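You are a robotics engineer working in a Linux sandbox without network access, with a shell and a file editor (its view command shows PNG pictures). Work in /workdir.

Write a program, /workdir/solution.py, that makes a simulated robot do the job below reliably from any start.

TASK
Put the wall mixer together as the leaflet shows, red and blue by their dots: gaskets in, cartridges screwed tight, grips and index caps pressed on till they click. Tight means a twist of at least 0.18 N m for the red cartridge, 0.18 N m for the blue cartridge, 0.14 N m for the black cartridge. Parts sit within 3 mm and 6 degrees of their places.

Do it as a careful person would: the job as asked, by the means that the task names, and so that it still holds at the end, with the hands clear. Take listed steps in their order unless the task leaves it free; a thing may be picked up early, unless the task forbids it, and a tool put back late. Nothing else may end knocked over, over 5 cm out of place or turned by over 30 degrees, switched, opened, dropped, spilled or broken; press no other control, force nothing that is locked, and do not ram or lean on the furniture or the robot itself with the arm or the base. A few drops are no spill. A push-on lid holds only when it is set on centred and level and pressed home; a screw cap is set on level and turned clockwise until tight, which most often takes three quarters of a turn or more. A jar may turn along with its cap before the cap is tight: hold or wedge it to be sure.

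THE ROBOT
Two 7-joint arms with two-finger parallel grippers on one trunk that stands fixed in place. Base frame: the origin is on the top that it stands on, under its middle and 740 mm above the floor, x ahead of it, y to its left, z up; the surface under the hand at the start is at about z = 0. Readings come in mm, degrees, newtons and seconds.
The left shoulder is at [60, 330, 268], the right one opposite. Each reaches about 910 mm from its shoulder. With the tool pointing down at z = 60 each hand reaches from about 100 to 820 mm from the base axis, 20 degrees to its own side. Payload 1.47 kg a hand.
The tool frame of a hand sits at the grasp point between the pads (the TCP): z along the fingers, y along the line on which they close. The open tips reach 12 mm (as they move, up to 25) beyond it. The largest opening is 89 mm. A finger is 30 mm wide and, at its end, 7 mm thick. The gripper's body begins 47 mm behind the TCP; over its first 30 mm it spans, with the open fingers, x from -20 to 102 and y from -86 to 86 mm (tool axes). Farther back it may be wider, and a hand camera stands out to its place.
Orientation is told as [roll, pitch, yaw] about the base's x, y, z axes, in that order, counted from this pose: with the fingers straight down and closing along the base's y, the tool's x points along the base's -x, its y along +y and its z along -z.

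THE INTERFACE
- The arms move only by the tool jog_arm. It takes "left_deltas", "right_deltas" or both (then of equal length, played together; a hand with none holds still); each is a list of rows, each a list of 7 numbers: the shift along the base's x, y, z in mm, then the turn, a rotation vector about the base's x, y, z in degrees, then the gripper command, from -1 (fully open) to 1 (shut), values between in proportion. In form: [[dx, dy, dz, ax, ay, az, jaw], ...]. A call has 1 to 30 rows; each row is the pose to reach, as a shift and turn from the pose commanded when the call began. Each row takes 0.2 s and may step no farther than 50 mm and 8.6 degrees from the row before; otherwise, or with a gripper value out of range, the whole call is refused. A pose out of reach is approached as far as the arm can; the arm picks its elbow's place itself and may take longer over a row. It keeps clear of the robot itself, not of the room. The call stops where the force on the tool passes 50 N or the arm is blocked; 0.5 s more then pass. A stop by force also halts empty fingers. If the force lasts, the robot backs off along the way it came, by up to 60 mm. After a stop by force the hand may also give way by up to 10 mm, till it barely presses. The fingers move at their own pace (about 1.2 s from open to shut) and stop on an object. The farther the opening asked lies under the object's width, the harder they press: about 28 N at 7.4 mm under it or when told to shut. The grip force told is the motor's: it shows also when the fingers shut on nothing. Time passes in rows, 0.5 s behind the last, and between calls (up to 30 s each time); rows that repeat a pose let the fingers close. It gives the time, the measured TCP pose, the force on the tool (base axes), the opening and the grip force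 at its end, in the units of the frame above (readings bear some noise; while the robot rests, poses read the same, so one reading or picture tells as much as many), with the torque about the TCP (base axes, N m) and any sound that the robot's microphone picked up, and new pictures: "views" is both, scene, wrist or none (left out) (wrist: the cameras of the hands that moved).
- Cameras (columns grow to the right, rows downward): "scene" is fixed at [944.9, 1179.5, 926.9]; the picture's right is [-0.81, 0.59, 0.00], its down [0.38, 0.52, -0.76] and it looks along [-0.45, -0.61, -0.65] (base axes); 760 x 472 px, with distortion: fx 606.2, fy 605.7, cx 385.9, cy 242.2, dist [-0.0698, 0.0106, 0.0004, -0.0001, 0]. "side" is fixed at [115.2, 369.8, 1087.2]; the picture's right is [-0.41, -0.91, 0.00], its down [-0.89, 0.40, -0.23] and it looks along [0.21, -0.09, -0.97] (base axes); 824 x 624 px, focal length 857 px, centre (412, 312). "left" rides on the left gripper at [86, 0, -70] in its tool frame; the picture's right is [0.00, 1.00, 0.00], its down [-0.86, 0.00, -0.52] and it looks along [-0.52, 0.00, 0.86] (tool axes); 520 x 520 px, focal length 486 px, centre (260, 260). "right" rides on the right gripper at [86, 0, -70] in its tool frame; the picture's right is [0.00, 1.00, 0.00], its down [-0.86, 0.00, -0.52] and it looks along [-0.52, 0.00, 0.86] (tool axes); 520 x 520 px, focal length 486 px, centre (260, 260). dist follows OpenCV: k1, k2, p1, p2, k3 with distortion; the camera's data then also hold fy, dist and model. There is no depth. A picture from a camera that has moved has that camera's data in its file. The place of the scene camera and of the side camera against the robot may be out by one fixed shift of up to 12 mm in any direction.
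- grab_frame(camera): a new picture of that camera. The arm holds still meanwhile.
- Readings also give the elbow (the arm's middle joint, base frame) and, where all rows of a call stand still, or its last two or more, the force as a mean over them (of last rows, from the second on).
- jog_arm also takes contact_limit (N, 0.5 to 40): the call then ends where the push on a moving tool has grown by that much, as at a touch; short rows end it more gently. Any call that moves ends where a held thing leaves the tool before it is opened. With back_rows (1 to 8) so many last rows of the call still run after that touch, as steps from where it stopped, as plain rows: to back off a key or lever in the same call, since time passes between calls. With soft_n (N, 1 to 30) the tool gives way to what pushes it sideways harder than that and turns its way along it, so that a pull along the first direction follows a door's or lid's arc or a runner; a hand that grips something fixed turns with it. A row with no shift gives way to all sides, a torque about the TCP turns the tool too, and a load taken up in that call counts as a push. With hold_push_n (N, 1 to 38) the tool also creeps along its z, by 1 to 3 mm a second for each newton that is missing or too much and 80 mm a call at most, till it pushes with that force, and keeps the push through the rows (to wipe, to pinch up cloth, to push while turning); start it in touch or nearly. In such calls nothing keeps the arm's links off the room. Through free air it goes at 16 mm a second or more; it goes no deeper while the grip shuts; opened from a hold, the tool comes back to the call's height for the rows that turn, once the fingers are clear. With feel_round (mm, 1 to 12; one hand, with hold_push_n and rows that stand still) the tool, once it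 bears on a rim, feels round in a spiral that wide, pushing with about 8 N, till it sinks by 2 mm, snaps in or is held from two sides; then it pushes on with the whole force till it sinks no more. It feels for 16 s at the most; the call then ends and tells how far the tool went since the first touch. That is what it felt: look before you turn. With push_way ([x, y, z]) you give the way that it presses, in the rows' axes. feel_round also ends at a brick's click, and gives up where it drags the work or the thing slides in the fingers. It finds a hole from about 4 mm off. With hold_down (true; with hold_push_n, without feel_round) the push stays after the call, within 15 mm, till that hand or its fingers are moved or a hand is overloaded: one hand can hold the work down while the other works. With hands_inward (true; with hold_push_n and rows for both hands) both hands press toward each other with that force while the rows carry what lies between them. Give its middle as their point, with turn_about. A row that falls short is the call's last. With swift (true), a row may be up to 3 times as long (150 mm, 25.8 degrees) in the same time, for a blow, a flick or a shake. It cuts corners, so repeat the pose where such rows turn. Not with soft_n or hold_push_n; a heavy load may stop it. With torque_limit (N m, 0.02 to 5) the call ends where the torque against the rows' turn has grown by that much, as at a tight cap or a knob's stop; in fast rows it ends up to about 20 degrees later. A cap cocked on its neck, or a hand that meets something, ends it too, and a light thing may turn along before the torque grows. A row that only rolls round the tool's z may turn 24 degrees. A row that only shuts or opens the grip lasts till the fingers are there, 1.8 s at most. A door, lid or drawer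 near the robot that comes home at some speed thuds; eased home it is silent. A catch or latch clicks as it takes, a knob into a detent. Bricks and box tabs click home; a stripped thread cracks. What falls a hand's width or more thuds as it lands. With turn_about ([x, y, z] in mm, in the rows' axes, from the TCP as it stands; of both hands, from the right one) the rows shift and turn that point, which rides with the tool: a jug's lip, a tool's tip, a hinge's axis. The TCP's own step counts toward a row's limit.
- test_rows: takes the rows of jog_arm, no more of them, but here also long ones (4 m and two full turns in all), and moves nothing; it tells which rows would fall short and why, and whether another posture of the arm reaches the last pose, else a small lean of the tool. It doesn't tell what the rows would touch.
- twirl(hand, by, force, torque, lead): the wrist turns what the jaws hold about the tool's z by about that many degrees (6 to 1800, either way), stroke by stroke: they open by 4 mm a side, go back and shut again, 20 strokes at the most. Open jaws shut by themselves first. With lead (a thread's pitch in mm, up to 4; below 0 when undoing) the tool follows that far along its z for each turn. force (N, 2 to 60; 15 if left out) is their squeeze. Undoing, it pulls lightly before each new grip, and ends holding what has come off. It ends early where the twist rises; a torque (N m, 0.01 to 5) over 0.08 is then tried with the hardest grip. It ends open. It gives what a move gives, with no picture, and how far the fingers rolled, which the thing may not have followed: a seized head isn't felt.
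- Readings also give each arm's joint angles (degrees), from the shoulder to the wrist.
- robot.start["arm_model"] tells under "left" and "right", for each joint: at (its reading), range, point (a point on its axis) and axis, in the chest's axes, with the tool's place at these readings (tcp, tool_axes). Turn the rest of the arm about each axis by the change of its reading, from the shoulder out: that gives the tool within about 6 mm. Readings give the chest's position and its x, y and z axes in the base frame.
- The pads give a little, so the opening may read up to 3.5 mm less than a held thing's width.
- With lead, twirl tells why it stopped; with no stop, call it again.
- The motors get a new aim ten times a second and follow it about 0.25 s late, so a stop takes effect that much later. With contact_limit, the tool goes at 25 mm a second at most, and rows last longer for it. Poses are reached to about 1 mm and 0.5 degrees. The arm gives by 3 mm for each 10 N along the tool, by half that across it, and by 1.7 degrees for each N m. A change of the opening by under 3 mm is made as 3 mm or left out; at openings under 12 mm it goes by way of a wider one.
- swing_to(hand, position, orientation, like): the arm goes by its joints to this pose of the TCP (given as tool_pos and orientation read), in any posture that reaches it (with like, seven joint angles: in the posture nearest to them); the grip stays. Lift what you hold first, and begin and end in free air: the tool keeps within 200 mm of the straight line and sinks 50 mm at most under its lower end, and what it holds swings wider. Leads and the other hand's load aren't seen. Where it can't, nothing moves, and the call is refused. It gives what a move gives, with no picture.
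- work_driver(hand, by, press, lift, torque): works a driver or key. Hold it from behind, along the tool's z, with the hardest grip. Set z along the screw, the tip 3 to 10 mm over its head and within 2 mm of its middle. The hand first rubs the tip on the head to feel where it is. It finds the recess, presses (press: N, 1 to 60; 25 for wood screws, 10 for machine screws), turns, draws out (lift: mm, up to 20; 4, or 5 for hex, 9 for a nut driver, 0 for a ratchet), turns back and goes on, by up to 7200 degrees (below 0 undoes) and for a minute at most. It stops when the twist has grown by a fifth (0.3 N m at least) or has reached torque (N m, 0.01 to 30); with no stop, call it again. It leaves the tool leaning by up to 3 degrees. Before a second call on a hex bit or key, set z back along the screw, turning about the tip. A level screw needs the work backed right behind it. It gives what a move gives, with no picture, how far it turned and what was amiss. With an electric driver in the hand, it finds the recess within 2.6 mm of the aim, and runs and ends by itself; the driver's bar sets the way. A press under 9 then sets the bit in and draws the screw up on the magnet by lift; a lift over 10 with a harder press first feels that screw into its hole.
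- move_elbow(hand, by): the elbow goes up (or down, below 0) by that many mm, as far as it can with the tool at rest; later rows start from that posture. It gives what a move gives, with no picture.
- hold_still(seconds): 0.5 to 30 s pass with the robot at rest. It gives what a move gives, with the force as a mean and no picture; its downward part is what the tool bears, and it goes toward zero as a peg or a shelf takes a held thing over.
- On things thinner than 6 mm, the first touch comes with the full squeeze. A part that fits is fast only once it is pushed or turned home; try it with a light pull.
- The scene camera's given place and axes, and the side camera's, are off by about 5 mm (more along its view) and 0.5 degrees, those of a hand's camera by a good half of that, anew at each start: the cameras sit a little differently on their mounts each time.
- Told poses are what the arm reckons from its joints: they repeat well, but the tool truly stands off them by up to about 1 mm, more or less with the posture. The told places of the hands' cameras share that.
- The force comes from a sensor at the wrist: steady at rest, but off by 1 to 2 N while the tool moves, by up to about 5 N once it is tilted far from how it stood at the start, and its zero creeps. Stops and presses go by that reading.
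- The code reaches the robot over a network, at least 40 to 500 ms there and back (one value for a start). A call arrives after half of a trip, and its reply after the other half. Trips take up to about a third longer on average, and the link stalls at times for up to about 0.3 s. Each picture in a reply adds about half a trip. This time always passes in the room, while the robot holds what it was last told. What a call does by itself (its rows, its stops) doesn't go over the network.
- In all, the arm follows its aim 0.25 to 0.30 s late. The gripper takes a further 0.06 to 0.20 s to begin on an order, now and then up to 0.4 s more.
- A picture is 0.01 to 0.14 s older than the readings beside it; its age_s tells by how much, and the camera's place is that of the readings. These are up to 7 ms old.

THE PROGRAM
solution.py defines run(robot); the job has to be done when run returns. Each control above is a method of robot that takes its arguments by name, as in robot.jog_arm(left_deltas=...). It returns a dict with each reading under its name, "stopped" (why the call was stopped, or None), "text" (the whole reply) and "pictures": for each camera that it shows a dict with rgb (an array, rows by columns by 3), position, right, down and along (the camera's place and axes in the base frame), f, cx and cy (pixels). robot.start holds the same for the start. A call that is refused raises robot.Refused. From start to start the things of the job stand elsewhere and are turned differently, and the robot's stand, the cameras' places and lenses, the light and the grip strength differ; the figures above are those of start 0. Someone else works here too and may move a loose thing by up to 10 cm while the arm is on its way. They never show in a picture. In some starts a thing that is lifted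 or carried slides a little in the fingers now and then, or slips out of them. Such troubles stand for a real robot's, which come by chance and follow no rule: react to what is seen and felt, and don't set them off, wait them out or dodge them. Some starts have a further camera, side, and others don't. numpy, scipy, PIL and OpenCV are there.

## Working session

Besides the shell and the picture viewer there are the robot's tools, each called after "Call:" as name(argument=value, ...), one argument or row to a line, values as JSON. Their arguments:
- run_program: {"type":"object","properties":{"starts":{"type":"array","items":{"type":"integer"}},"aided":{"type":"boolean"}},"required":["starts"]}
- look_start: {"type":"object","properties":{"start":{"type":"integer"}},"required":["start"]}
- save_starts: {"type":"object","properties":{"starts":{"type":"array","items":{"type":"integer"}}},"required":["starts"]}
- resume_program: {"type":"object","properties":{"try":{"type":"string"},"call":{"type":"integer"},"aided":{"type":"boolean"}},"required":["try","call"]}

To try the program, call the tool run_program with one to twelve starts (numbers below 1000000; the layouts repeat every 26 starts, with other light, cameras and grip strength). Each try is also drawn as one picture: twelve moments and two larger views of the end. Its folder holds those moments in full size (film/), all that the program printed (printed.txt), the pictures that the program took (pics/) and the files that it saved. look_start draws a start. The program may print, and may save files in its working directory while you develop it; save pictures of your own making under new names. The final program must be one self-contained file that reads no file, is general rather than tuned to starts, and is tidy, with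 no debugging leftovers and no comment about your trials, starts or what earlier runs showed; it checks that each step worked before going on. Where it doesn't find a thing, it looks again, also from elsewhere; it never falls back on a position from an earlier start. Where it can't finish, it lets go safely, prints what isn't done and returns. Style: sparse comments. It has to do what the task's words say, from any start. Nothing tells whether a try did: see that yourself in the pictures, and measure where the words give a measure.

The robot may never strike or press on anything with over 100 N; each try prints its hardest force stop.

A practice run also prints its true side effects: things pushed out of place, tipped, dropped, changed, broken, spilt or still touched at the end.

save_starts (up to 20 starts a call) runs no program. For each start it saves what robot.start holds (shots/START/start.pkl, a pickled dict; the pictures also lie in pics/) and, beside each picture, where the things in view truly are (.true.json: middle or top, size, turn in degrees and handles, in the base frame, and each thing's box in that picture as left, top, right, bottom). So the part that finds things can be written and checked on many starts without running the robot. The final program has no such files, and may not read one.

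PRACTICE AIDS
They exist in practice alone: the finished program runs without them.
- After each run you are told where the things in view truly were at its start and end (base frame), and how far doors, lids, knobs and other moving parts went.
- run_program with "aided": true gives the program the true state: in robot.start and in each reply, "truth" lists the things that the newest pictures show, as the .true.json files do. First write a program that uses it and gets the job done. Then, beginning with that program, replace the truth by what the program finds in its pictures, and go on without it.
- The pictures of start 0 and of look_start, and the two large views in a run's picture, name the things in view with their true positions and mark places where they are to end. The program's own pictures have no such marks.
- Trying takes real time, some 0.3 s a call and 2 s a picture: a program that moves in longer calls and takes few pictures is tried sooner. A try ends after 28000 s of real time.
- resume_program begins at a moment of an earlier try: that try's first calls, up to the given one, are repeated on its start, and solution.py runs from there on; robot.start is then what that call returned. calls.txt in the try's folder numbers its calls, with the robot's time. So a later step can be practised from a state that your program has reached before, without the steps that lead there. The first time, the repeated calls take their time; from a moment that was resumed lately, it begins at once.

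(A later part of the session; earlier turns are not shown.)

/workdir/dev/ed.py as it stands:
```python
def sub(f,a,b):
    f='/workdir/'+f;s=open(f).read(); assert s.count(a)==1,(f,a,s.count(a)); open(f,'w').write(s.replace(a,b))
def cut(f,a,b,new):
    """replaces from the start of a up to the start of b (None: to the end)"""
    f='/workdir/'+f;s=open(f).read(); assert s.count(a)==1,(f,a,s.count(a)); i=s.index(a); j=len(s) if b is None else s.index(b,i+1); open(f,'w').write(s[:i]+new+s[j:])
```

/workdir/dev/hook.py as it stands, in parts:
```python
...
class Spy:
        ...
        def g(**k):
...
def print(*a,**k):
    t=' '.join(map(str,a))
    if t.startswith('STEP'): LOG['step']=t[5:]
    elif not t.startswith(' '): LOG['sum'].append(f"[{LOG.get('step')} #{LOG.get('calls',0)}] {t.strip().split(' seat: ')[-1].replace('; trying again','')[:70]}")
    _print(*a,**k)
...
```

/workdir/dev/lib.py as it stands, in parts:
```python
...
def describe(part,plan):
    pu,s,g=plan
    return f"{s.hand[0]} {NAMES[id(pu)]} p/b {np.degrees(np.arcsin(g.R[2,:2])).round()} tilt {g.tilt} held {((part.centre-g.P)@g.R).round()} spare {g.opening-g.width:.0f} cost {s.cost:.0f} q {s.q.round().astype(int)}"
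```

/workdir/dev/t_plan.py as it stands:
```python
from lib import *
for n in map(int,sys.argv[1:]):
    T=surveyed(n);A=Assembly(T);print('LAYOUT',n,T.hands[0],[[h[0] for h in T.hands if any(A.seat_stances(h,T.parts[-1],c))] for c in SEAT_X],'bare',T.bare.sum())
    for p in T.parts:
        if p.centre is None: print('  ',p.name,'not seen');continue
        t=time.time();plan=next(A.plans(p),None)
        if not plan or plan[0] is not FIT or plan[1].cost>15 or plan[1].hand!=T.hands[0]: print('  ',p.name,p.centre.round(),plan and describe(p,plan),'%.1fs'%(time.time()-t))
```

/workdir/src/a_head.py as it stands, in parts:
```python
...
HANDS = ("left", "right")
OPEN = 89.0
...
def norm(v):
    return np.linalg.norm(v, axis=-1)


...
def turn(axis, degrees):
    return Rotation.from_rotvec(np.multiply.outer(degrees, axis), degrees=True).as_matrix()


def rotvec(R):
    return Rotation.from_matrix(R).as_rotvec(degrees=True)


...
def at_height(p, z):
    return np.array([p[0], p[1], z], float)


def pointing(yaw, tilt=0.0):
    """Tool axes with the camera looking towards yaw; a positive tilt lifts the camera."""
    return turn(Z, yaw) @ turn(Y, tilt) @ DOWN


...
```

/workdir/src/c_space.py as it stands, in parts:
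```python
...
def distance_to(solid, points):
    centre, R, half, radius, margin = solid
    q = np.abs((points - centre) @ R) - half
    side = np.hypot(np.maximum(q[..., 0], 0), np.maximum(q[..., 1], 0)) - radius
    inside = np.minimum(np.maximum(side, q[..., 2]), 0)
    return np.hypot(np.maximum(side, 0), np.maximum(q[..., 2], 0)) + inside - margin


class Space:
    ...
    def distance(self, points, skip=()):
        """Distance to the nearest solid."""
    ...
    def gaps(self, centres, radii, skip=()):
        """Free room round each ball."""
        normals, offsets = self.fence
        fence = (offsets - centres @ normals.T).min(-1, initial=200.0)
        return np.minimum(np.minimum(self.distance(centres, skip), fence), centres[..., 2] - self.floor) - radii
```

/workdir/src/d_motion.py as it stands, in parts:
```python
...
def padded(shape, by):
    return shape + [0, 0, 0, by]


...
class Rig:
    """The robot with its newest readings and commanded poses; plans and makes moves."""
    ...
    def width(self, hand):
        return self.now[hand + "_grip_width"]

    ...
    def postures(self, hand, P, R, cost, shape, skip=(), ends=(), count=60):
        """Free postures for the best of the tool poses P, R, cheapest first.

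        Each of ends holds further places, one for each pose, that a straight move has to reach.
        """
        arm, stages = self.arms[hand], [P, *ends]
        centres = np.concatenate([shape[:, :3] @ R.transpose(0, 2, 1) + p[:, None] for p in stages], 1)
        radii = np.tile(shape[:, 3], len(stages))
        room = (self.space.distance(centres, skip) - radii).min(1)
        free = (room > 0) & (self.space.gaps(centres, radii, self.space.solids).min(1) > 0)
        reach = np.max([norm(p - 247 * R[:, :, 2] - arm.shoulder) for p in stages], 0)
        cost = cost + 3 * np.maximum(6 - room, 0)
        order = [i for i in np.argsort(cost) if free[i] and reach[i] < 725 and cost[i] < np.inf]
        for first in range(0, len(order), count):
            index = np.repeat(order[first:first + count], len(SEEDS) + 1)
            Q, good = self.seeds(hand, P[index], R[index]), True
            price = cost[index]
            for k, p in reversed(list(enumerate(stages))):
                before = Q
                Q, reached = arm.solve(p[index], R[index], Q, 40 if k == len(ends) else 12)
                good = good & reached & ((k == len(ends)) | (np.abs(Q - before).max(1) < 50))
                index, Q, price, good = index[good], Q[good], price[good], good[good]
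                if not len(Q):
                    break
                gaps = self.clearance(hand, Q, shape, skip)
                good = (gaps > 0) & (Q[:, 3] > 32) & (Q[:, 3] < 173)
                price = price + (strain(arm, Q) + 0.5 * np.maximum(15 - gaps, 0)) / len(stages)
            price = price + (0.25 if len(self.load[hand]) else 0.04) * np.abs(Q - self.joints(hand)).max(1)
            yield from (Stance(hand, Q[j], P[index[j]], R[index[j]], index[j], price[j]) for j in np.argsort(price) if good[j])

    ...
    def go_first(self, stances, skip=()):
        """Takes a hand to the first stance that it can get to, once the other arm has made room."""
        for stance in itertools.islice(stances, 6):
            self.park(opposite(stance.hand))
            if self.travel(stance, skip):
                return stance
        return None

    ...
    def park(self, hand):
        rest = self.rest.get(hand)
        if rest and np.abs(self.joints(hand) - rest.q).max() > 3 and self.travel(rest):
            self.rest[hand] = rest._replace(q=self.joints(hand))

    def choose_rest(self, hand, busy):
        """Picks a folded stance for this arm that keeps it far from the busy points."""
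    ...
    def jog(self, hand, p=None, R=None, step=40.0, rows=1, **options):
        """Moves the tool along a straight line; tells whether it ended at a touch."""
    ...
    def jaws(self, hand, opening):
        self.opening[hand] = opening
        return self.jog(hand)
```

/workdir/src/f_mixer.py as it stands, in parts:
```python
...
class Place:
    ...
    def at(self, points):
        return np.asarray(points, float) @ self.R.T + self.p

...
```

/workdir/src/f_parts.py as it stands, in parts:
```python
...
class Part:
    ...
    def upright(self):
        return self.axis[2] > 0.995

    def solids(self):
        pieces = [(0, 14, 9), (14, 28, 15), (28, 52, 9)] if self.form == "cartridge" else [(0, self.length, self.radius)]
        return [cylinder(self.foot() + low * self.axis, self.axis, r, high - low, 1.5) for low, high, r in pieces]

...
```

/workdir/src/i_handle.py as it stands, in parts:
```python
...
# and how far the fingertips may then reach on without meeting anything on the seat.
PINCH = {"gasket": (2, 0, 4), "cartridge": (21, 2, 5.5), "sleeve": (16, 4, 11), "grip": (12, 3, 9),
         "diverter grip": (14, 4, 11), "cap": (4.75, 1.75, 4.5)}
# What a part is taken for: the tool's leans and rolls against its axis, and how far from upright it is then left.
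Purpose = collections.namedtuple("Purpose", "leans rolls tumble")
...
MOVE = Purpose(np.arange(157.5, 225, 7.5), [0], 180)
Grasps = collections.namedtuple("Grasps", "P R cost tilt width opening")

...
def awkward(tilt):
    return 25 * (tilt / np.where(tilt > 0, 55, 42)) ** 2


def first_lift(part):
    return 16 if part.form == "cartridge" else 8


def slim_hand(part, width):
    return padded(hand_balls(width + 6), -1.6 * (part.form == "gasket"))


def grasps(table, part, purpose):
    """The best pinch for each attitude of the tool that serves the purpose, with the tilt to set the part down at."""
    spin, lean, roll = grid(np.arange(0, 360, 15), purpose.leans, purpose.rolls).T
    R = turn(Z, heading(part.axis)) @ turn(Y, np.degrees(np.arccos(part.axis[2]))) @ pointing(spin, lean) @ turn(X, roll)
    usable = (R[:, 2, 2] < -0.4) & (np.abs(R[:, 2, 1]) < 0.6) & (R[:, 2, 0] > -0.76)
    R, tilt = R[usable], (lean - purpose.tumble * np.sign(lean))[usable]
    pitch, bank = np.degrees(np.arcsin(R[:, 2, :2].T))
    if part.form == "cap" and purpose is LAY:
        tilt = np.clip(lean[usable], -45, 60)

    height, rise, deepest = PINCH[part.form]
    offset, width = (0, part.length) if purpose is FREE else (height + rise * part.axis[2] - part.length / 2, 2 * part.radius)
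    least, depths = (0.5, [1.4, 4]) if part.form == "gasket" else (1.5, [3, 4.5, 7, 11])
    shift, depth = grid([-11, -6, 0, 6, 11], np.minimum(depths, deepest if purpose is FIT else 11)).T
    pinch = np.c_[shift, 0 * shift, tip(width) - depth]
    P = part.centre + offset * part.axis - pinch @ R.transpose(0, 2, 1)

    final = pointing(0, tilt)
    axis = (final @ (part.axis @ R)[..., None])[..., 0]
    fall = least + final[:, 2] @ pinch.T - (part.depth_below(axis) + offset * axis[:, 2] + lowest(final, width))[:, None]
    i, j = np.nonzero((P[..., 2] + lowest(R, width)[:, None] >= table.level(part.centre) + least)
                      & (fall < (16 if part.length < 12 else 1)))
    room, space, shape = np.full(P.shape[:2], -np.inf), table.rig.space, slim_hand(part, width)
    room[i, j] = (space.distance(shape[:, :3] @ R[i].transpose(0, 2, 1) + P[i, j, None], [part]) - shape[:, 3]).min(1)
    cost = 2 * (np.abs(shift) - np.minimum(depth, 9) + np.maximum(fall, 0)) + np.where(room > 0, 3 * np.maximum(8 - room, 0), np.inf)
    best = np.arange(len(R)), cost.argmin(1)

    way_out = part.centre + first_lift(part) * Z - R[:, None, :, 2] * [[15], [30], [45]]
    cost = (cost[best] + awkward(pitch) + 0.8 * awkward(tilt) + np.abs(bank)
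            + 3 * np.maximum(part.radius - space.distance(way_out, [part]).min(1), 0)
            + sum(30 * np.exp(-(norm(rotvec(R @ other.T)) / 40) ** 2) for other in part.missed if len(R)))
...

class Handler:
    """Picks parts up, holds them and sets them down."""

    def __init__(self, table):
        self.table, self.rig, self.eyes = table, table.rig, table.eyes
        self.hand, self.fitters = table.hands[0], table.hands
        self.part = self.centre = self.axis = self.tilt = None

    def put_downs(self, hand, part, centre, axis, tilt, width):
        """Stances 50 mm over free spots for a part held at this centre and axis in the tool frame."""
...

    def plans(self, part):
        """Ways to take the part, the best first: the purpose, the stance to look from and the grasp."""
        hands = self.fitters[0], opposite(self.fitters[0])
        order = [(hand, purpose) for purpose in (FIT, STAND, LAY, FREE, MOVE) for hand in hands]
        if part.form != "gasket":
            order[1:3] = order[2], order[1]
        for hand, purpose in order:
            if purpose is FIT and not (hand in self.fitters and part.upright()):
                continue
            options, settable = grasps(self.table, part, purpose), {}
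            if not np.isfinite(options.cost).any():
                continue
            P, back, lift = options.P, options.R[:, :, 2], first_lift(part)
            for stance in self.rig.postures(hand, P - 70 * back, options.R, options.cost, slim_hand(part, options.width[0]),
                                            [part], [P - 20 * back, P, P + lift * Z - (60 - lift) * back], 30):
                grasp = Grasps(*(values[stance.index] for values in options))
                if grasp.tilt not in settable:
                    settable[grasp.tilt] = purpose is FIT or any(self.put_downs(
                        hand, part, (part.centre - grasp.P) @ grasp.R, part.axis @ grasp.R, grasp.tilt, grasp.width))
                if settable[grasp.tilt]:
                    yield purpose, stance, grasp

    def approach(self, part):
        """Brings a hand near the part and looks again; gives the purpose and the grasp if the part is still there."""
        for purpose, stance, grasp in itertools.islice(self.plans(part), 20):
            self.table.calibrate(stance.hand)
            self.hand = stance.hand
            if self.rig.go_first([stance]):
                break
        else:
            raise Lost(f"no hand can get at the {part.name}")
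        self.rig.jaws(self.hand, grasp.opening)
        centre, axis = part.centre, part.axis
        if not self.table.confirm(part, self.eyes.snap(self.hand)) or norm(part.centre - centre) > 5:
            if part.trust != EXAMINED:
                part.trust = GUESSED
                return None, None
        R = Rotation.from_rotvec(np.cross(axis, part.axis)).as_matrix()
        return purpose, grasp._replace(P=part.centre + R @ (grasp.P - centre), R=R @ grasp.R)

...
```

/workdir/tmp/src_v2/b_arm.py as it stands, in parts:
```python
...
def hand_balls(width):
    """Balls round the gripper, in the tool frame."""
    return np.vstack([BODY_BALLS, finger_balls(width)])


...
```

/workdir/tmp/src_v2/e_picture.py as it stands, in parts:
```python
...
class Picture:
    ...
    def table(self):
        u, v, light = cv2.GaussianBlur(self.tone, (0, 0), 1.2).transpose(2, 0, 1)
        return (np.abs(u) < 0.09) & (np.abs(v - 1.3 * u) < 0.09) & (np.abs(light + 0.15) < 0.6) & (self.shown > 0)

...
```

View /workdir/tmp/m.png

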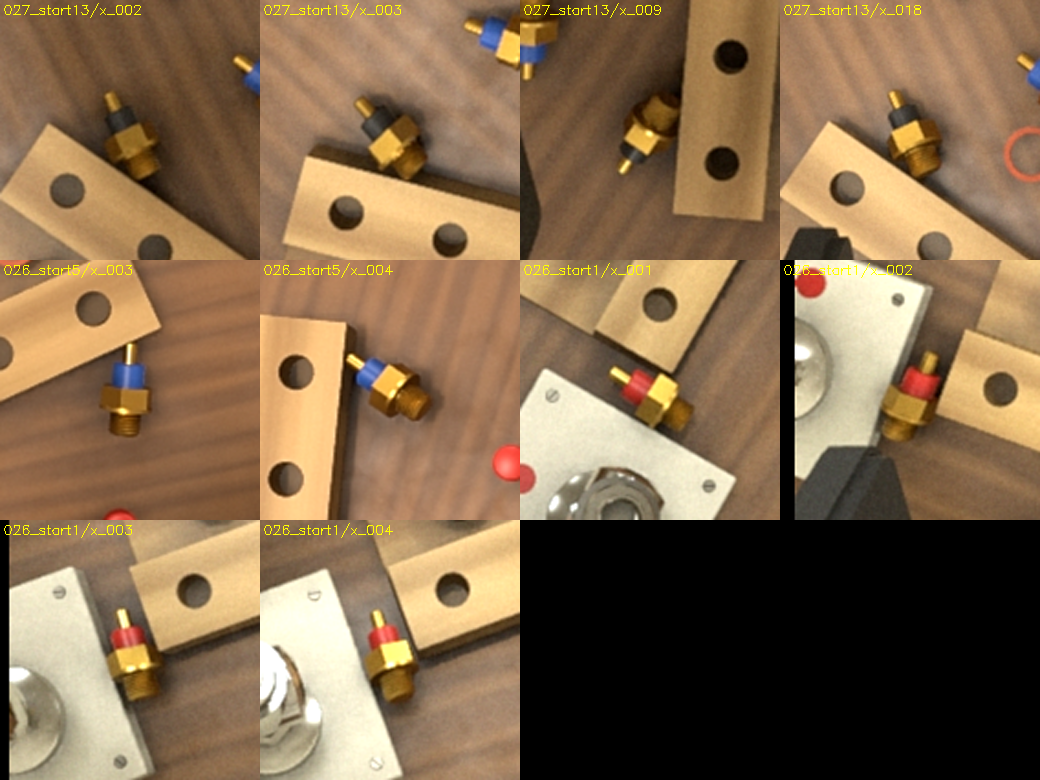

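```bash
cd /workdir && PYTHONPATH=dev python3 - <<'E'
from ed import *
f='src/i_handle.py'
cut(f,'# What a part is taken for','Grasps = ','''# Heights and widths of a cartridge's neck, thread and stem, for when its hexagon is hemmed in.
SLIM_PLACES = [(34, 17.8), (7, 17.6), (47, 7.8)]
# What a part is taken for: the tool's leans and rolls against its axis, how far from upright it is
# then left, and the cost of the work that remains.
Purpose = collections.namedtuple("Purpose", "leans rolls tumble cost")
FIT = Purpose([0], [0], 0, 0)
STAND = Purpose(np.arange(-45, 76, 7.5), [0], 0, 60)
LAY = Purpose(np.r_[-135:-60:7.5, 82.5:151:7.5], [0], 90, 160)
FREE = Purpose([0], [-90, 90], 0, 180)
MOVE = Purpose(np.arange(157.5, 225, 7.5), [0], 180, 280)
''')
cut(f,'def grasps(','    spin, lean, roll =','''def pinch_places(part, purpose):
    """Heights over the foot and widths at which the part can be pinched for this purpose, the best first."""
    if purpose is FREE:
        return [(part.length / 2, part.length)]
    height, rise, _ = PINCH[part.form]
    return [(height + rise * part.axis[2], 2 * part.radius)] + SLIM_PLACES * (part.form == "cartridge" and purpose is not FIT)


def cheapest_first(sources):
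    """Merges iterators over (cost, item), each given with its least cost and not asked before its turn."""
    queue = [(least, None, source) for least, source in sources if least < np.inf]
    while queue:
        queue.sort(key=lambda entry: entry[0])
        _, item, source = queue.pop(0)
        if item:
            yield item
        queue += [(*entry, source) for entry in itertools.islice(source, 1)]


def grasps(table, part, purpose, height, width):
    """The best pinch for each attitude of the tool that serves the purpose, with the tilt to set the part down at."""
    def room_for(P, R, spare):
        shape = gripper_for(part, width + spare)
        centres = shape[:, :3] @ R.transpose(0, 2, 1) + P[:, None]
        own = (np.min([distance_to(solid, centres) for solid in part.solids()], 0) - shape[:, 3]).min(1)
        return np.where(own > 0.5, (table.rig.space.distance(centres, [part]) - shape[:, 3]).min(1), -1)

''')
sub(f,'''def slim_hand(part, width):
    return padded(hand_balls(width + 6),''','''def gripper_for(part, opening):
    return padded(hand_balls(opening),''')
cut(f,'    height, rise, deepest = PINCH[part.form]','    least, depths','''    offset, deepest = height - part.length / 2, PINCH[part.form][2] if purpose is FIT else 11
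''')
sub(f,'deepest if purpose is FIT else 11)).T','deepest)).T')
cut(f,'    room, space, shape = np.full','class Handler','''    room = np.full(P.shape[:2], -1.0)
    room[i, j] = room_for(P[i, j], R[i], 6)
    cost = (1.5 * np.abs(shift) - np.interp(depth, [0, 7, 11], [0, 21, 23]) + 2 * np.maximum(fall, 0)
            + np.interp(room, [0, 2, 8], [35, 15, 0], left=np.inf))
    best = np.arange(len(R)), cost.argmin(1)
    spare = 6 + sum(2 * (room_for(P[best], R, more) > np.minimum(room[best], more / 2 - 1.5) - 0.3) for more in (8, 10, 12, 14))

    way_out = part.centre + first_lift(part) * Z - R[:, None, :, 2] * [[15], [30], [45]]
    cost = (cost[best] + purpose.cost + awkward(pitch) + 0.8 * awkward(tilt) + np.abs(bank) + 3 * np.maximum(10 - spare, 0)
            + 3 * np.maximum(part.radius - table.rig.space.distance(way_out, [part]).min(1), 0)
            + sum(40 * np.exp(-(norm(rotvec(R @ other.T)) / 40) ** 2) for other in part.missed if len(R)))
    return Grasps(P[best], R, cost, tilt, np.full(len(R), width), width + spare)


''')
cut(f,'    def plans(self','    def approach','''    def stances_for(self, hand, part, purpose, options):
        P, back, lift, settable = options.P, options.R[:, :, 2], first_lift(part), {}
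        for stance in self.rig.postures(hand, P - 70 * back, options.R, options.cost, gripper_for(part, options.width[0] + 6),
                                        [part], [P - 20 * back, P, P + lift * Z - (60 - lift) * back], 30):
            grasp = Grasps(*(values[stance.index] for values in options))
            if grasp.tilt not in settable:
                settable[grasp.tilt] = purpose is FIT or any(self.put_downs(
                    hand, part, (part.centre - grasp.P) @ grasp.R, part.axis @ grasp.R, grasp.tilt, grasp.width))
            if settable[grasp.tilt]:
                yield stance.cost, (purpose, stance, grasp)

    def plans(self, part):
        """Ways to take the part, the best first: the purpose, the stance to look from and the grasp."""
        sources = []
        for purpose in (STAND, LAY, FREE, MOVE) + (FIT,) * part.upright():
            for rank, place in enumerate(pinch_places(part, purpose)):
                options = grasps(self.table, part, purpose, *place)
                for hand in self.fitters if purpose is FIT else HANDS:
                    cost = options.cost + 70 * (hand != self.fitters[0]) + 40 * (rank > 0)
                    cost = cost + 80 * (part.form == "gasket" and purpose is not FIT)
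                    sources.append((cost.min(initial=np.inf), self.stances_for(hand, part, purpose, options._replace(cost=cost))))
        return cheapest_first(sources)

''')
sub('src/f_parts.py','return self.axis[2] > 0.995','return bool(self.axis[2] > 0.995)')
sub('src/d_motion.py','''        room = (self.space.distance(centres, skip) - radii).min(1)
        free = (room > 0) & (self.space.gaps(centres, radii, self.space.solids).min(1) > 0)
''','''        free = self.space.gaps(centres, radii, skip).min(1) > 0
''')
sub('src/d_motion.py','''        cost = cost + 3 * np.maximum(6 - room, 0)
''','')
sub('dev/lib.py',"spare {g.opening-g.width:.0f}","w {g.width:.0f}+{g.opening-g.width:.0f}")
sub('dev/t_plan.py',"plan[0] is not FIT or plan[1].cost>15 or","plan[1].cost>(45 if p.upright() else 115) or")
E
(./py dev/t_plan.py 0 1 2 3 4 5 6 7 > tmp/a.txt 2>&1 & ./py dev/t_plan.py 8 9 10 11 12 13 14 15 > tmp/b.txt 2>&1; wait); cat tmp/a.txt tmp/b.txt | sed 's/\.\([] ]\)/\1/g;s/ cartridge/C/;s/held.*\] w/w/;s/p.b //;s/\[\[.*\]\]//;s/q .*\]//' | tr -s ' '
```

```text
LAYOUT 0 left bare 327
 redC [512 385 14] l stand [-34 0] tilt 67.5 w 30+8 cost 124 0.5s
 grip [274 59 15] l stand [7 0] tilt 7.5 w 45+14 cost 62 1.1s
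 grip [ 55 177 15] l stand [7 0] tilt 7.5 w 45+14 cost 88 0.7s
LAYOUT 1 right bare 298
 redC [ 290 -195 15] r free [-30 3] tilt 0.0 w 52+14 cost 225 0.6s
 blackC [354 -94 14] r lay [6 0] tilt -7.5 w 30+14 cost 152 0.8s
 blueC [ 448 -158 14] r lay [-4 0] tilt 7.5 w 30+14 cost 154 0.8s
 sleeve [ 68 -543 16] r stand [7 0] tilt 7.5 w 41+14 cost 74 2.0s
 sleeve [ 157 -328 16] l stand [38 0] tilt 37.5 w 41+14 cost 160 2.2s
 grip [ 368 -765 15] r stand [7 0] tilt 7.5 w 45+14 cost 64 0.5s
 grip [ 371 -512 15] r stand [-7 0] tilt -7.5 w 45+14 cost 64 1.0s
LAYOUT 2 right bare 300
 redC [ 542 -384 14] r free [0 3] tilt 0.0 w 52+14 cost 193 0.6s
 blackC [ 589 -428 14] r lay [-6 0] tilt 7.5 w 30+14 cost 154 0.8s
 grip [216 -83 15] r stand [-7 0] tilt -7.5 w 45+14 cost 63 1.9s
 grip [ 186 -277 15] r stand [7 0] tilt 7.5 w 45+14 cost 82 0.9s
LAYOUT 3 right bare 297
 redC [ 337 -185 14] r lay [3 0] tilt -7.5 w 30+14 cost 164 1.1s
 grip [ 271 -742 15] r stand [7 0] tilt 7.5 w 45+14 cost 60 0.6s
 grip [ 341 -554 15] r stand [7 0] tilt 7.5 w 45+14 cost 60 1.0s
LAYOUT 4 left bare 293
 sleeve [ 34 223 16] l stand [-7 0] tilt -7.5 w 41+14 cost 93 2.0s
 grip [ 148 -109 15] l stand [7 0] tilt 7.5 w 45+14 cost 63 1.0s
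 grip [75 52 15] l stand [-30 0] tilt -30.0 w 45+14 cost 95 0.9s
LAYOUT 5 left bare 332
 redC [457 400 13] l lay [ -0 -14] tilt -22.5 w 30+14 cost 203 0.6s
 blackC not seen
 blueC [599 535 14] l stand [57 15] tilt -37.5 w 30+10 cost 147 0.4s
 sleeve [267 285 16] r fit [0 0] tilt 0.0 w 41+14 cost 66 2.9s
 grip [200 -87 15] l stand [7 0] tilt 7.5 w 45+14 cost 63 0.9s
 grip [307 85 15] l stand [7 0] tilt 7.5 w 45+14 cost 62 1.2s
LAYOUT 6 right bare 312
 redC [ 379 -203 14] r lay [-4 0] tilt 7.5 w 30+14 cost 162 0.6s
 grip [ 250 -748 15] r stand [7 0] tilt 7.5 w 45+14 cost 60 0.9s
 grip [ 318 -573 15] r stand [7 0] tilt 7.5 w 45+14 cost 60 0.8s
LAYOUT 7 left bare 318
 blackC [497 434 16] l stand [-15 -15] tilt 67.5 w 30+14 cost 131 0.8s
 grip [159 122 15] l stand [7 0] tilt 7.5 w 45+14 cost 68 0.9s
 grip [331 155 15] l stand [8 0] tilt 7.5 w 45+14 cost 62 1.1s
LAYOUT 8 left bare 339
 blueC [630 375 14] l lay [5 0] tilt -7.5 w 30+14 cost 154 0.8s
 grip [304 109 15] l stand [7 0] tilt 7.5 w 45+14 cost 63 1.3s
 grip [158 274 15] l stand [-7 0] tilt -7.5 w 45+14 cost 92 0.8s
LAYOUT 9 right bare 293
 redC [ 377 -261 16] r lay [0 0] tilt 7.5 w 30+14 cost 161 0.7s
 blueC [ 295 -157 14] r stand [-33 0] tilt 67.5 w 30+14 cost 122 0.5s
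 sleeve [ 202 -481 16] r fit [0 0] tilt 0.0 w 41+6 cost 54 1.4s
 grip [ 401 -719 15] r stand [7 0] tilt 7.5 w 45+14 cost 60 0.7s
 grip [ 237 -557 15] r stand [7 0] tilt 7.5 w 45+14 cost 61 0.9s
 red cap [ 24 -82 5] r stand [60 0] tilt 60.0 w 21+10 cost 148 0.3s
LAYOUT 10 left bare 273
 blackC [454 340 13] l lay [-14 -14] tilt 7.5 w 30+14 cost 191 0.5s
 blueC [615 510 14] l lay [-4 0] tilt 7.5 w 30+14 cost 153 0.6s
 grip [192 -87 15] l stand [7 0] tilt 7.5 w 45+14 cost 63 1.3s
 grip [131 144 15] l stand [-7 0] tilt -7.5 w 45+14 cost 79 2.4s
LAYOUT 11 left bare 324
 grip [173 -15 15] l stand [7 0] tilt 7.5 w 45+14 cost 63 0.9s
 grip [252 125 15] l stand [7 0] tilt 7.5 w 45+14 cost 63 1.6s
LAYOUT 12 left bare 309
 grip [253 62 15] l stand [7 0] tilt 7.5 w 45+14 cost 62 1.2s
 grip [138 87 15] l stand [-7 0] tilt -7.5 w 45+14 cost 66 2.2s
LAYOUT 13 right bare 292
 blackC [184 -67 14] r lay [-1 0] tilt 7.5 w 18+8 cost 219 0.5s
 grip [ 247 -705 15] r stand [7 0] tilt 7.5 w 45+14 cost 60 0.8s
 grip [ 194 -581 15] r stand [7 0] tilt 7.5 w 45+14 cost 61 2.0s
LAYOUT 14 left bare 334
 redC [577 306 14] l lay [5 0] tilt -7.5 w 30+14 cost 154 0.7s
 blackC [633 498 14] l lay [5 0] tilt -7.5 w 30+14 cost 151 0.6s
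 blueC [751 419 14] l lay [4 0] tilt -7.5 w 30+14 cost 152 0.5s
 grip [281 -71 15] l stand [7 0] tilt 7.5 w 45+14 cost 63 0.9s
 black diverter grip [127 239 14] r fit [0 0] tilt 0.0 w 34+14 cost 78 1.4s
 grip [263 196 15] l stand [7 0] tilt 7.5 w 45+14 cost 67 1.1s
 red cap [767 653 5] l stand [15 0] tilt 15.0 w 21+14 cost 81 0.3s
LAYOUT 15 left bare 313
 redC [531 330 14] l lay [ 5 -15] tilt -7.5 w 30+14 cost 205 0.9s
 sleeve [277 276 16] l fit [0 0] tilt 0.0 w 41+14 cost 55 2.0s
 grip [263 72 15] l stand [7 0] tilt 7.5 w 45+14 cost 63 2.4s
 grip [190 8 15] l stand [-7 0] tilt -7.5 w 45+14 cost 64 1.2s
```

```bash
cd /workdir && PYTHONPATH=dev python3 - <<'E'
from ed import *
sub('src/i_handle.py',"0) - shape[:, 3]).min(1)\n        return np.where(own","0) - shape[:, 3])[:, shape[:, 3] < 6].min(1)\n        return np.where(own")
E
(./py dev/t_plan.py 0 1 2 3 4 5 6 7 > tmp/a.txt 2>&1 & ./py dev/t_plan.py 8 9 10 11 12 13 14 15 > tmp/b.txt 2>&1; wait); cat tmp/a.txt tmp/b.txt | sed 's/\.\([] ]\)/\1/g;s/ cartridge/C/;s/held.*\] w/w/;s/p.b //;s/\[\[.*\]\]//;s/q .*\]//' | tr -s ' ' | grep -v "30+14 cost 1[2-6]"; ./build dev/hook.py
```

```text
LAYOUT 0 left bare 327
 redC [512 385 14] l stand [-34 0] tilt 67.5 w 30+8 cost 124 0.5s
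LAYOUT 1 right bare 298
 redC [ 290 -195 15] r free [-30 3] tilt 0.0 w 52+14 cost 225 0.5s
 sleeve [ 157 -328 16] l stand [38 0] tilt 37.5 w 41+10 cost 157 3.2s
LAYOUT 2 right bare 300
 redC [ 542 -384 14] r free [0 3] tilt 0.0 w 52+14 cost 186 0.8s
LAYOUT 3 right bare 297
 redC [ 337 -185 14] r lay [3 0] tilt -7.5 w 30+12 cost 161 0.8s
LAYOUT 4 left bare 293
 sleeve [ 34 223 16] l stand [-22 0] tilt -22.5 w 41+14 cost 94 2.0s
 sleeve [143 146 16] r fit [0 0] tilt 0.0 w 41+14 cost 49 1.7s
 grip [75 52 15] l stand [-30 0] tilt -30.0 w 45+14 cost 81 1.6s
LAYOUT 5 left bare 332
 redC [457 400 13] l lay [ -0 -14] tilt -22.5 w 30+14 cost 203 0.8s
 blackC not seen
 blueC [599 535 14] l stand [57 15] tilt -37.5 w 30+10 cost 147 0.4s
 sleeve [267 285 16] r fit [0 0] tilt 0.0 w 41+14 cost 52 3.9s
LAYOUT 6 right bare 312
 black diverter grip [ 197 -497 14] r stand [-7 0] tilt -7.5 w 34+14 cost 57 3.1s
LAYOUT 7 left bare 318
LAYOUT 8 left bare 339
 grip [158 274 15] l stand [-15 0] tilt -15.0 w 45+14 cost 82 1.4s
LAYOUT 9 right bare 293
 sleeve [ 202 -481 16] r stand [15 0] tilt 15.0 w 41+14 cost 50 2.1s
 red cap [ 24 -82 5] r stand [60 0] tilt 60.0 w 21+10 cost 148 0.4s
LAYOUT 10 left bare 273
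 blackC [454 340 13] l lay [-14 -14] tilt 7.5 w 30+14 cost 191 0.5s
 grip [131 144 15] r fit [0 0] tilt 0.0 w 45+14 cost 51 1.4s
LAYOUT 11 left bare 324
LAYOUT 12 left bare 309
LAYOUT 13 right bare 292
 blackC [184 -67 14] r lay [-1 0] tilt 7.5 w 18+8 cost 219 0.7s
LAYOUT 14 left bare 334
 black diverter grip [127 239 14] l stand [-15 0] tilt -15.0 w 34+14 cost 78 1.2s
 red cap [767 653 5] l stand [15 0] tilt 15.0 w 21+14 cost 81 0.3s
LAYOUT 15 left bare 313
 redC [531 330 14] l lay [ 5 -15] tilt -7.5 w 30+14 cost 205 0.7s
 sleeve [277 276 16] r fit [0 0] tilt 0.0 w 41+14 cost 78 3.0s
1807 solution.py
```

Call:
run_program(
  starts=[1,13],
  aided=true,
)

```text
start 1: the program ran to its end; ended at 1313 s after 489 calls; force stops 0; side effects: none; picture: runs/028_start1/film.png
truly, at the start (base frame, mm): fibre gasket middle [212.0, -53.0, 20.0], turned -90.0 degrees; chrome sleeve middle [156.0, -327.0, 16.0], turned 150.0 degrees; fibre gasket middle [212.0, -123.0, 20.0], turned -90.0 degrees; chrome sleeve middle [68.0, -541.0, 16.0], turned 136.0 degrees; chrome sleeve middle [157.0, -530.0, 16.0], turned -60.0 degrees; red cartridge middle [287.0, -194.0, 15.0], turned 93.0 degrees; red banded grip middle [368.0, -763.0, 15.0], turned 140.0 degrees; red index cap middle [131.0, -5.0, 5.0], turned -22.0 degrees; blue cartridge middle [447.0, -158.0, 13.0], turned 11.0 degrees; blue banded grip middle [370.0, -511.0, 15.0], turned 31.0 degrees; blue index cap middle [374.0, -20.0, 5.0], turned -100.0 degrees; black cartridge middle [353.0, -94.0, 13.0], turned -37.0 degrees; black diverter grip middle [249.0, -609.0, 14.0], turned 8.0 degrees; wall mixer leaflet middle [570.0, -426.0, 133.0], turned -84.0 degrees; cartridge block middle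 [238.0, -88.0, 11.0], turned -90.0 degrees; pipe elbow middle [640.0, 210.0, 24.0], turned 120.0 degrees
truly, at the end (base frame, mm): fibre gasket middle [300.0, -428.0, 98.0], turned -104.0 degrees; chrome sleeve middle [156.0, -327.0, 16.0], turned 150.0 degrees; fibre gasket middle [300.0, -272.0, 98.0], turned -105.0 degrees; chrome sleeve middle [301.0, -350.0, 104.0], turned 150.0 degrees; chrome sleeve middle [300.0, -272.0, 104.0], turned -60.0 degrees; red cartridge middle [300.0, -272.0, 112.0], turned -152.0 degrees; red banded grip middle [368.0, -763.0, 15.0], turned 140.0 degrees; red index cap middle [131.0, -5.0, 5.0], turned -22.0 degrees; blue cartridge middle [300.0, -428.0, 112.0], turned 12.0 degrees; blue banded grip middle [370.0, -511.0, 15.0], turned 31.0 degrees; blue index cap middle [374.0, -20.0, 5.0], turned -100.0 degrees; black cartridge middle [300.0, -350.0, 111.0], turned 62.0 degrees; black diverter grip middle [249.0, -609.0, 14.0], turned 8.0 degrees
                                                                                                                                                                                                                                                                                                                                                                                                                                                                                                                                                                                                                                                                                                                                                                                                                                                                                                                                                                                                                                                                                                                                                                                                                                                                                                                                                                                                                                             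                                                                                                                                                 
SUMMARY t=1313 cpu=141 [cartridge red 0 #91] the part slipped out of the fingers | [cartridge blue 1 #216] the part slipped out of the fingers | [cartridge blue 3 #241] the part slipped out of the fingers | [sleeve blue 0 #347] the fingers did not get down to the sleeve | [sleeve blue 2 #363] the fingers did not get down to the sleeve | [sleeve blue 4 #378] the fingers did not get down to the sleeve | [sleeve blue 6 #393] the fingers did not get down to the sleeve | [sleeve blue 8 #408] the fingers did not get down to the sleeve | [sleeve blue 10 #424] the fingers did not get down to the sleeve | [sleeve blue 12 #440] the fingers did not get down to the sleeve | [sleeve blue 14 #455] the fingers did not get down to the sleeve | [sleeve blue 16 #471] the fingers did not get down to the sleeve | [sleeve blue 18 #487] the fingers did not get down to the sleeve | [sleeve blue 19 #488] Stopped: too many tries have failed. Not done: sleeve on the blue seat

start 13: the program ran to its end; ended at 1209 s after 478 calls; force stops 0; side effects: none; picture: runs/028_start13/film.png
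truly, at the start (base frame, mm): fibre gasket middle [99.0, -123.0, 20.0], turned -64.0 degrees; chrome sleeve middle [182.0, -396.0, 16.0], turned 70.0 degrees; fibre gasket middle [130.0, -186.0, 20.0], turned -64.0 degrees; chrome sleeve middle [77.0, -466.0, 16.0], turned 85.0 degrees; chrome sleeve middle [87.0, -651.0, 16.0], turned 49.0 degrees; red cartridge middle [319.0, -172.0, 13.0], turned 37.0 degrees; red banded grip middle [246.0, -706.0, 15.0], turned 108.0 degrees; red index cap middle [249.0, 4.0, 5.0], turned 113.0 degrees; blue cartridge middle [269.0, -83.0, 13.0], turned 113.0 degrees; blue banded grip middle [194.0, -582.0, 15.0], turned -141.0 degrees; blue index cap middle [452.0, -19.0, 5.0], turned 13.0 degrees; black cartridge middle [184.0, -67.0, 13.0], turned 85.0 degrees; black diverter grip middle [357.0, -576.0, 14.0], turned 157.0 degrees; cartridge block middle [138.0, -144.0, 11.0], turned -64.0 degrees; wall mixer leaflet middle [533.0, -383.0, 133.0], turned -93.0 degrees
truly, at the end (base frame, mm): chrome sleeve middle [300.0, -272.0, 104.0], turned 55.0 degrees; chrome sleeve middle [300.0, -350.0, 104.0], turned 160.0 degrees; chrome sleeve middle [300.0, -428.0, 104.0], turned 64.0 degrees; red cartridge middle [300.0, -272.0, 112.0], turned 72.0 degrees; red banded grip middle [300.0, -272.0, 142.0], turned 168.0 degrees; red index cap middle [300.0, -272.0, 156.0], turned 52.0 degrees; blue cartridge middle [300.0, -428.0, 112.0], turned -92.0 degrees; blue banded grip middle [300.0, -428.0, 142.0], turned -111.0 degrees; blue index cap middle [300.0, -428.0, 156.0], turned -2.0 degrees; black diverter grip middle [300.0, -350.0, 140.0], turned 156.0 degrees
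                                                                                                                                                                                                                                                                                                                                                                                                                                                                                                                                                                                                                                                                                                                                                                                                                                                                                                                                                                                                                                                                                                                                                                                                                                                                                                                                                                                                                                                                                                                                                                                                                                                                                                                                                                                                                                                                                                                                                                                                                                                                                                                                                                                                                                                                                                                                                                                               
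SUMMARY t=1208 cpu=75 [gasket blue 0 #71] the part slipped out of the fingers | [gasket blue 3 #111] the part slipped out of the fingers | [gasket blue 5 #159] the part slipped out of the fingers
```

```bash
cd /workdir && cat > dev/show <<'E'
#!/bin/bash
# show RUN 'from' 'to'
awk "/$2/{f=1} f&&/$3/{exit} f" /workdir/runs/$1/printed.txt | sed 's/, /,/g; s/^ *//; s/jog_a/j/; s/{.contact_limit.: \([0-9]*\)}/c\1/' | grep -v "^pic" | cut -c1-${4:-260}
E
chmod +x dev/show; dev/show 028_start1 'STEP sleeve blue 0' 'STEP sleeve blue 3' | tail -32; grep -c . runs/028_start1/printed.txt; grep "PLAN" runs/028_start1/printed.txt | tail -9
```

```text
#331 969 swing l [253.6,-247.2,124.3] [0,0,-20] q [70,32,2,90,-1,58,-128]  dq 2 F [-0.7,-0.2,-0.6] w 88.9 0.1  
#333 971 swing l [302.3,-325.0,239.4] [0,31,40] q [58,44,4,58,29,74,-86]  dq 4 F [-1.0,-0.2,-0.7] w 88.9 0.0  
#335 973 swing l [292.4,-410.8,183.1] [0,31,60] q [66,57,1,47,27,60,-64]  dq 1 F [-0.6,-0.1,-1.2] w 88.9 0.0  
#337 975 swing l [266.2,-406.1,182.1] [0,31,100] q [72,42,3,77,3,31,-9]  dq 1 F [-0.9,0.4,-1.0] w 88.9 0.1  
#339 978 swing l [239.8,-159.3,379.2] [1,-1,159] q [71,10,-2,80,2,90,48]  dq 2 F [-0.6,0.0,-1.0] w 88.9 0.2  
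#340 980 swing l [336.8,-297.2,226.8] [0,0,-140] q [67,54,-1,37,1,90,106]  dq 1 F [-0.9,-0.4,-0.6] w 88.9 0.1  
#342 984 swing l [389.6,-77.8,703.8] [37,45,169] q [44,-10,3,75,11,60,20]  dq 4 F [-1.5,0.3,-1.0] w 88.9 0.1  
#343 987 swing l [182.9,-282.8,92.9] [0,30,60] q [46,32,31,111,17,21,-64]  dq 2 F [-1.0,-0.4,-0.9] w 88.9 0.1  
#344 988 j l [182.7,-282.4,93.5] [0,30,60] F [-1.0,-0.3,-0.9] w 50.7 0.1  
put confirm sleeve [ 156.1 -328.2   15.5] [0. 0. 1.] moved 2.3 true chrome sleeve off [-0.1  1.2  0.5] tilt 0
PLAN left stand pitch,bank [30.  0.] tilt 30.0 held [ 8.8 -0.  24.7] spare 10 cost 165 red 0 cpu 3.8
#346 990 j l [177.1,-291.3,70.5] [0,30,60] F [-0.8,0.0,-0.6] w 50.7 0.1 c6 
#347 992 j l [176.7,-292.8,68.5] [0,30,60] F [-1.2,-0.2,-0.9] w 50.7 0.1 c5 ["left hand out of reach,approached as far as the arm can: row 2 (row 2: the arm would meet the robot's body; short by 4.0 mm and 0.0 degrees)"]
sleeve,blue seat: the fingers did not get down to the sleeve; trying again
STEP sleeve blue 1
#348 994 j l [185.8,-275.3,102.5] [0,30,60] F [-1.1,-0.3,-0.6] w 50.7 0.0 c15 
STEP sleeve blue 2
#349 996 swing l [373.8,-70.6,354.9] [3,11,102] q [31,-1,17,100,9,74,-33]  dq 1 F [-0.7,0.3,-0.8] w 50.7 0.0  
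#350 999 swing l [248.4,260.6,560.1] [0,0,160] q [18,-32,1,86,1,125,-1]  dq 1 F [-0.6,-0.2,-0.1] w 50.7 0.0  
#351 1003 swing r [230.7,-327.6,155.6] [0,45,0] q [68,-29,-65,145,-14,94,-159]  dq 1 F [0.0,0.3,-0.2] w 28.5 0.0  
#353 1008 swing r [197.8,-401.3,150.5] [0,-15,120] q [-36,-54,-1,169,6,78,22]  dq 1 F [-0.1,0.1,-0.1] w 28.5 0.0  
#355 1009 swing r [240.8,-423.8,240.7] [0,-15,120] q [-35,-44,0,150,6,88,24]  dq 0 F [-0.8,0.0,-0.2] w 28.5 0.0  
#356 1012 swing r [188.3,-273.5,94.7] [0,-30,-120] q [40,-30,0,168,-11,71,-14]  dq 1 F [-0.5,0.1,0.1] w 28.5 0.0  
EXAMINE sleeve [ 156. -328.   16.] Sighting(score=np.float64(0.4458998799814609),centre=array([ 155.84645227,-328.00227168,  14.54843031]),axis=array([0.05870381,0.05547452,0.99673288]))
put examine sleeve [ 157.2 -327.4   15.5] [0. 0. 1.] moved 1.4 true chrome sleeve off [-1.2  0.4  0.5] tilt 0
#358 1019 swing r [247.9,-398.7,460.5] [0,0,160] q [-18,-45,-1,114,0,111,1]  dq 1 F [-0.4,0.4,-0.4] w 28.5 0.1  
#359 1023 swing l [185.4,-277.7,85.2] [0,-37,-120] q [52,31,25,112,49,20,87]  dq 2 F [-1.2,-0.1,-0.5] w 50.7 0.0  
#360 1024 j l [185.5,-277.6,84.9] [0,-37,-120] F [-1.4,0.1,-0.6] w 50.7 0.1  
PLAN left stand pitch,bank [-37.   0.] tilt -37.5 held [-3.3 -0.  20.3] spare 10 cost 162 red 0 cpu 1.8
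#362 1026 j l [178.0,-290.4,65.5] [0,-37,-120] F [-1.0,0.0,-0.9] w 50.7 0.0 c6 
#363 1027 j l [177.0,-292.3,63.1] [0,-37,-120] F [-1.3,0.3,-0.4] w 50.7 0.0 c5 ["left hand out of reach,approached as far as the arm can: row 2 (row 2: the arm would meet the robot's body; short by 5.0 mm and 0.0 degrees)"]
sleeve,blue seat: the fingers did not get down to the sleeve; trying again
671
   PLAN left stand pitch,bank [-37.   0.] tilt -37.5 held [-3.3 -0.  20.3] spare 10 cost 162 red 0 cpu 1.8
   PLAN left stand pitch,bank [38.  0.] tilt 37.5 held [ 3.3  0.  20.3] spare 10 cost 186 red 0 cpu 1.7
   PLAN left stand pitch,bank [-30.   0.] tilt -30.0 held [-8.7  0.  23.2] spare 10 cost 204 red 0 cpu 1.8
   PLAN left stand pitch,bank [38.  0.] tilt 37.5 held [ 3.3  0.  20.3] spare 10 cost 226 red 0 cpu 1.9
   PLAN left stand pitch,bank [-37.   0.] tilt -37.5 held [-3.3 -0.  20.3] spare 10 cost 241 red 0 cpu 2.1
   PLAN left stand pitch,bank [38.  0.] tilt 37.5 held [ 3.3  0.  20.3] spare 10 cost 266 red 0 cpu 2.0
   PLAN left stand pitch,bank [-30.   0.] tilt -30.0 held [-8.7  0.  23.2] spare 10 cost 282 red 0 cpu 1.9
   PLAN left stand pitch,bank [38.  0.] tilt 37.5 held [ 3.3  0.  20.3] spare 10 cost 306 red 0 cpu 1.9
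   PLAN left stand pitch,bank [-37.   0.] tilt -37.5 held [-3.3 -0.  20.3] spare 10 cost 319 red 0 cpu 2.1
```

```bash
cd /workdir && cat > dev/e17.py <<'E'


def run(robot):
    import re,pickle
    rig=Rig(robot);out=[]
    for h in HANDS: rig.jog(h,at_height(rig.aim[h][0],420))
    rig.space.floor=280
    rig.choose_rest('right',np.array([[300,0,300.]]));rig.park('right')
    rig.space.floor=100
    def probe(h,p0,R,p1):
        p,R0=rig.aim[h];w=rotvec(R@R0.T);j=1-2*rig.opening[h]/OPEN
        r=robot.test_rows(**{h+'_deltas':[[*(at_height(p0,p[2])-p),*w,j],[*(p0-p),*w,j],[*(p1-p),*w,j]]})
        return r['text']
    for h,name,c,bearing,start in (('left','other',[60,-330,0],50,[260,-130,300]),('left','own',[60,330,0],-60,[220,110,300]),('left','pole',[0,0,0],30,[220,110,300])):
      c=np.array(c,float);u=turn(Z,bearing)@X
      for yaw in (0,90,180):
        R=pointing(np.array([bearing+yaw]));s=rig.go_first(rig.postures(h,np.array([start],float),R,np.zeros(1),rig.shape(h)))
        if not s: print('none',name,yaw);continue
        for op in (89,30):
          rig.jaws(h,op)
          for tilt,z in ((0,30),(0,70),(30,30),(60,30)) if op==89 else ((0,30),):
            t=probe(h,c+u*(290 if name=='own' else 230)+z*Z,pointing(bearing+yaw,tilt*(-1 if yaw==180 else 1)),c+u*50+z*Z)
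            print(name,yaw,op,tilt,z,'|',t.replace('\n',' ')[:330])
E
./build dev/e17.py
```

```text
1764 solution.py
```

Call:
run_program(
  starts=[1],
  aided=true,
)

```text
start 1: the program ran to its end; ended at 75 s after 75 calls; force stops 0; side effects: none; picture: runs/029_start1/film.png
truly, at the start (base frame, mm): fibre gasket middle [212.0, -53.0, 20.0], turned -90.0 degrees; chrome sleeve middle [156.0, -327.0, 16.0], turned 150.0 degrees; fibre gasket middle [212.0, -123.0, 20.0], turned -90.0 degrees; chrome sleeve middle [68.0, -541.0, 16.0], turned 136.0 degrees; chrome sleeve middle [157.0, -530.0, 16.0], turned -60.0 degrees; red cartridge middle [287.0, -194.0, 15.0], turned 93.0 degrees; red banded grip middle [368.0, -763.0, 15.0], turned 140.0 degrees; red index cap middle [131.0, -5.0, 5.0], turned -22.0 degrees; blue cartridge middle [447.0, -158.0, 13.0], turned 11.0 degrees; blue banded grip middle [370.0, -511.0, 15.0], turned 31.0 degrees; blue index cap middle [374.0, -20.0, 5.0], turned -100.0 degrees; black cartridge middle [353.0, -94.0, 13.0], turned -37.0 degrees; black diverter grip middle [249.0, -609.0, 14.0], turned 8.0 degrees; wall mixer leaflet middle [570.0, -426.0, 133.0], turned -84.0 degrees; cartridge block middle [238.0, -88.0, 11.0], turned -90.0 degrees; pipe elbow middle [640.0, 210.0, 24.0], turned 120.0 degrees
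truly, at the end (base frame, mm): fibre gasket middle [212.0, -53.0, 20.0], turned -90.0 degrees; chrome sleeve middle [156.0, -327.0, 16.0], turned 150.0 degrees; fibre gasket middle [212.0, -123.0, 20.0], turned -90.0 degrees; chrome sleeve middle [68.0, -541.0, 16.0], turned 136.0 degrees; chrome sleeve middle [157.0, -530.0, 16.0], turned -60.0 degrees; red cartridge middle [287.0, -194.0, 15.0], turned 93.0 degrees; red banded grip middle [368.0, -763.0, 15.0], turned 140.0 degrees; red index cap middle [131.0, -5.0, 5.0], turned -22.0 degrees; blue cartridge middle [447.0, -158.0, 13.0], turned 11.0 degrees; blue banded grip middle [370.0, -511.0, 15.0], turned 31.0 degrees; blue index cap middle [374.0, -20.0, 5.0], turned -100.0 degrees; black cartridge middle [353.0, -94.0, 13.0], turned -37.0 degrees; black diverter grip middle [249.0, -609.0, 14.0], turned 8.0 degrees; cartridge block middle [238.0, -88.0, 11.0], turned -90.0 degrees
o clear posture reaches the last pose from here; it does with the tool turned by [8.0, 29.0, 0.0] degrees about the base axes)
pole 0 89 0 70 | left hand would fall short: row 3 (row 3: the arm would meet the robot's body; short by 66.0 mm and 0.0 degrees; no clear posture reaches the last pose from here)
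pole 0 89 30 30 | left hand would fall short: row 3 (row 3: the arm would meet the robot's body; short by 13.0 mm and 0.0 degrees; no clear posture reaches the last pose from here; it does with the tool turned by [-8.0, 13.0, 0.0] degrees about the base axes)
pole 0 89 60 30 | every row is in reach
pole 0 30 0 30 | left hand would fall short: row 3 (row 3: the arm would meet the robot's body; short by 80.0 mm and 0.0 degrees; no clear posture reaches the last pose from here)
pole 90 89 0 30 | left hand would fall short: row 3 (row 3: the arm would meet the robot's body; short by 67.0 mm and 0.0 degrees; no clear posture reaches the last pose from here)
pole 90 89 0 70 | left hand would fall short: row 3 (row 3: the arm would meet the robot's body; short by 48.0 mm and 0.0 degrees; no clear posture reaches the last pose from here)
pole 90 89 30 30 | left hand would fall short: row 2, 3 (row 2: joint 2, 4 at its end (1 is at the shoulder); short by 136.0 mm and 0.0 degrees; no clear posture reaches the last pose from here)
pole 90 89 60 30 | left hand would fall short: row 1, 2, 3 (row 1: the arm would meet the robot's body; short by 3.0 mm and 8.0 degrees; no clear posture reaches the last pose from here)
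pole 90 30 0 30 | left hand would fall short: row 3 (row 3: the arm would meet the robot's body; short by 51.0 mm and 0.0 degrees; no clear posture reaches the last pose from here)
pole 180 89 0 30 | left hand would fall short: row 3 (row 3: the arm would meet the robot's body; short by 22.0 mm and 0.0 degrees; no clear posture reaches the last pose from here; it does with the tool turned by [-8.0, 13.0, 0.0] degrees about the base axes)
pole 180 89 0 70 | left hand would fall short: row 3 (row 3: the arm would meet the robot's body; short by 14.0 mm and 0.0 degrees; no clear posture reaches the last pose from here; it does with the tool turned by [-14.0, 4.0, 0.0] degrees about the base axes)
pole 180 89 30 30 | every row is in reach
pole 180 89 60 30 | every row is in reach
pole 180 30 0 30 | left hand would fall short: row 3 (row 3: the arm would meet the robot's body; short by 22.0 mm and 0.0 degrees; no clear posture reaches the last pose from here)
```

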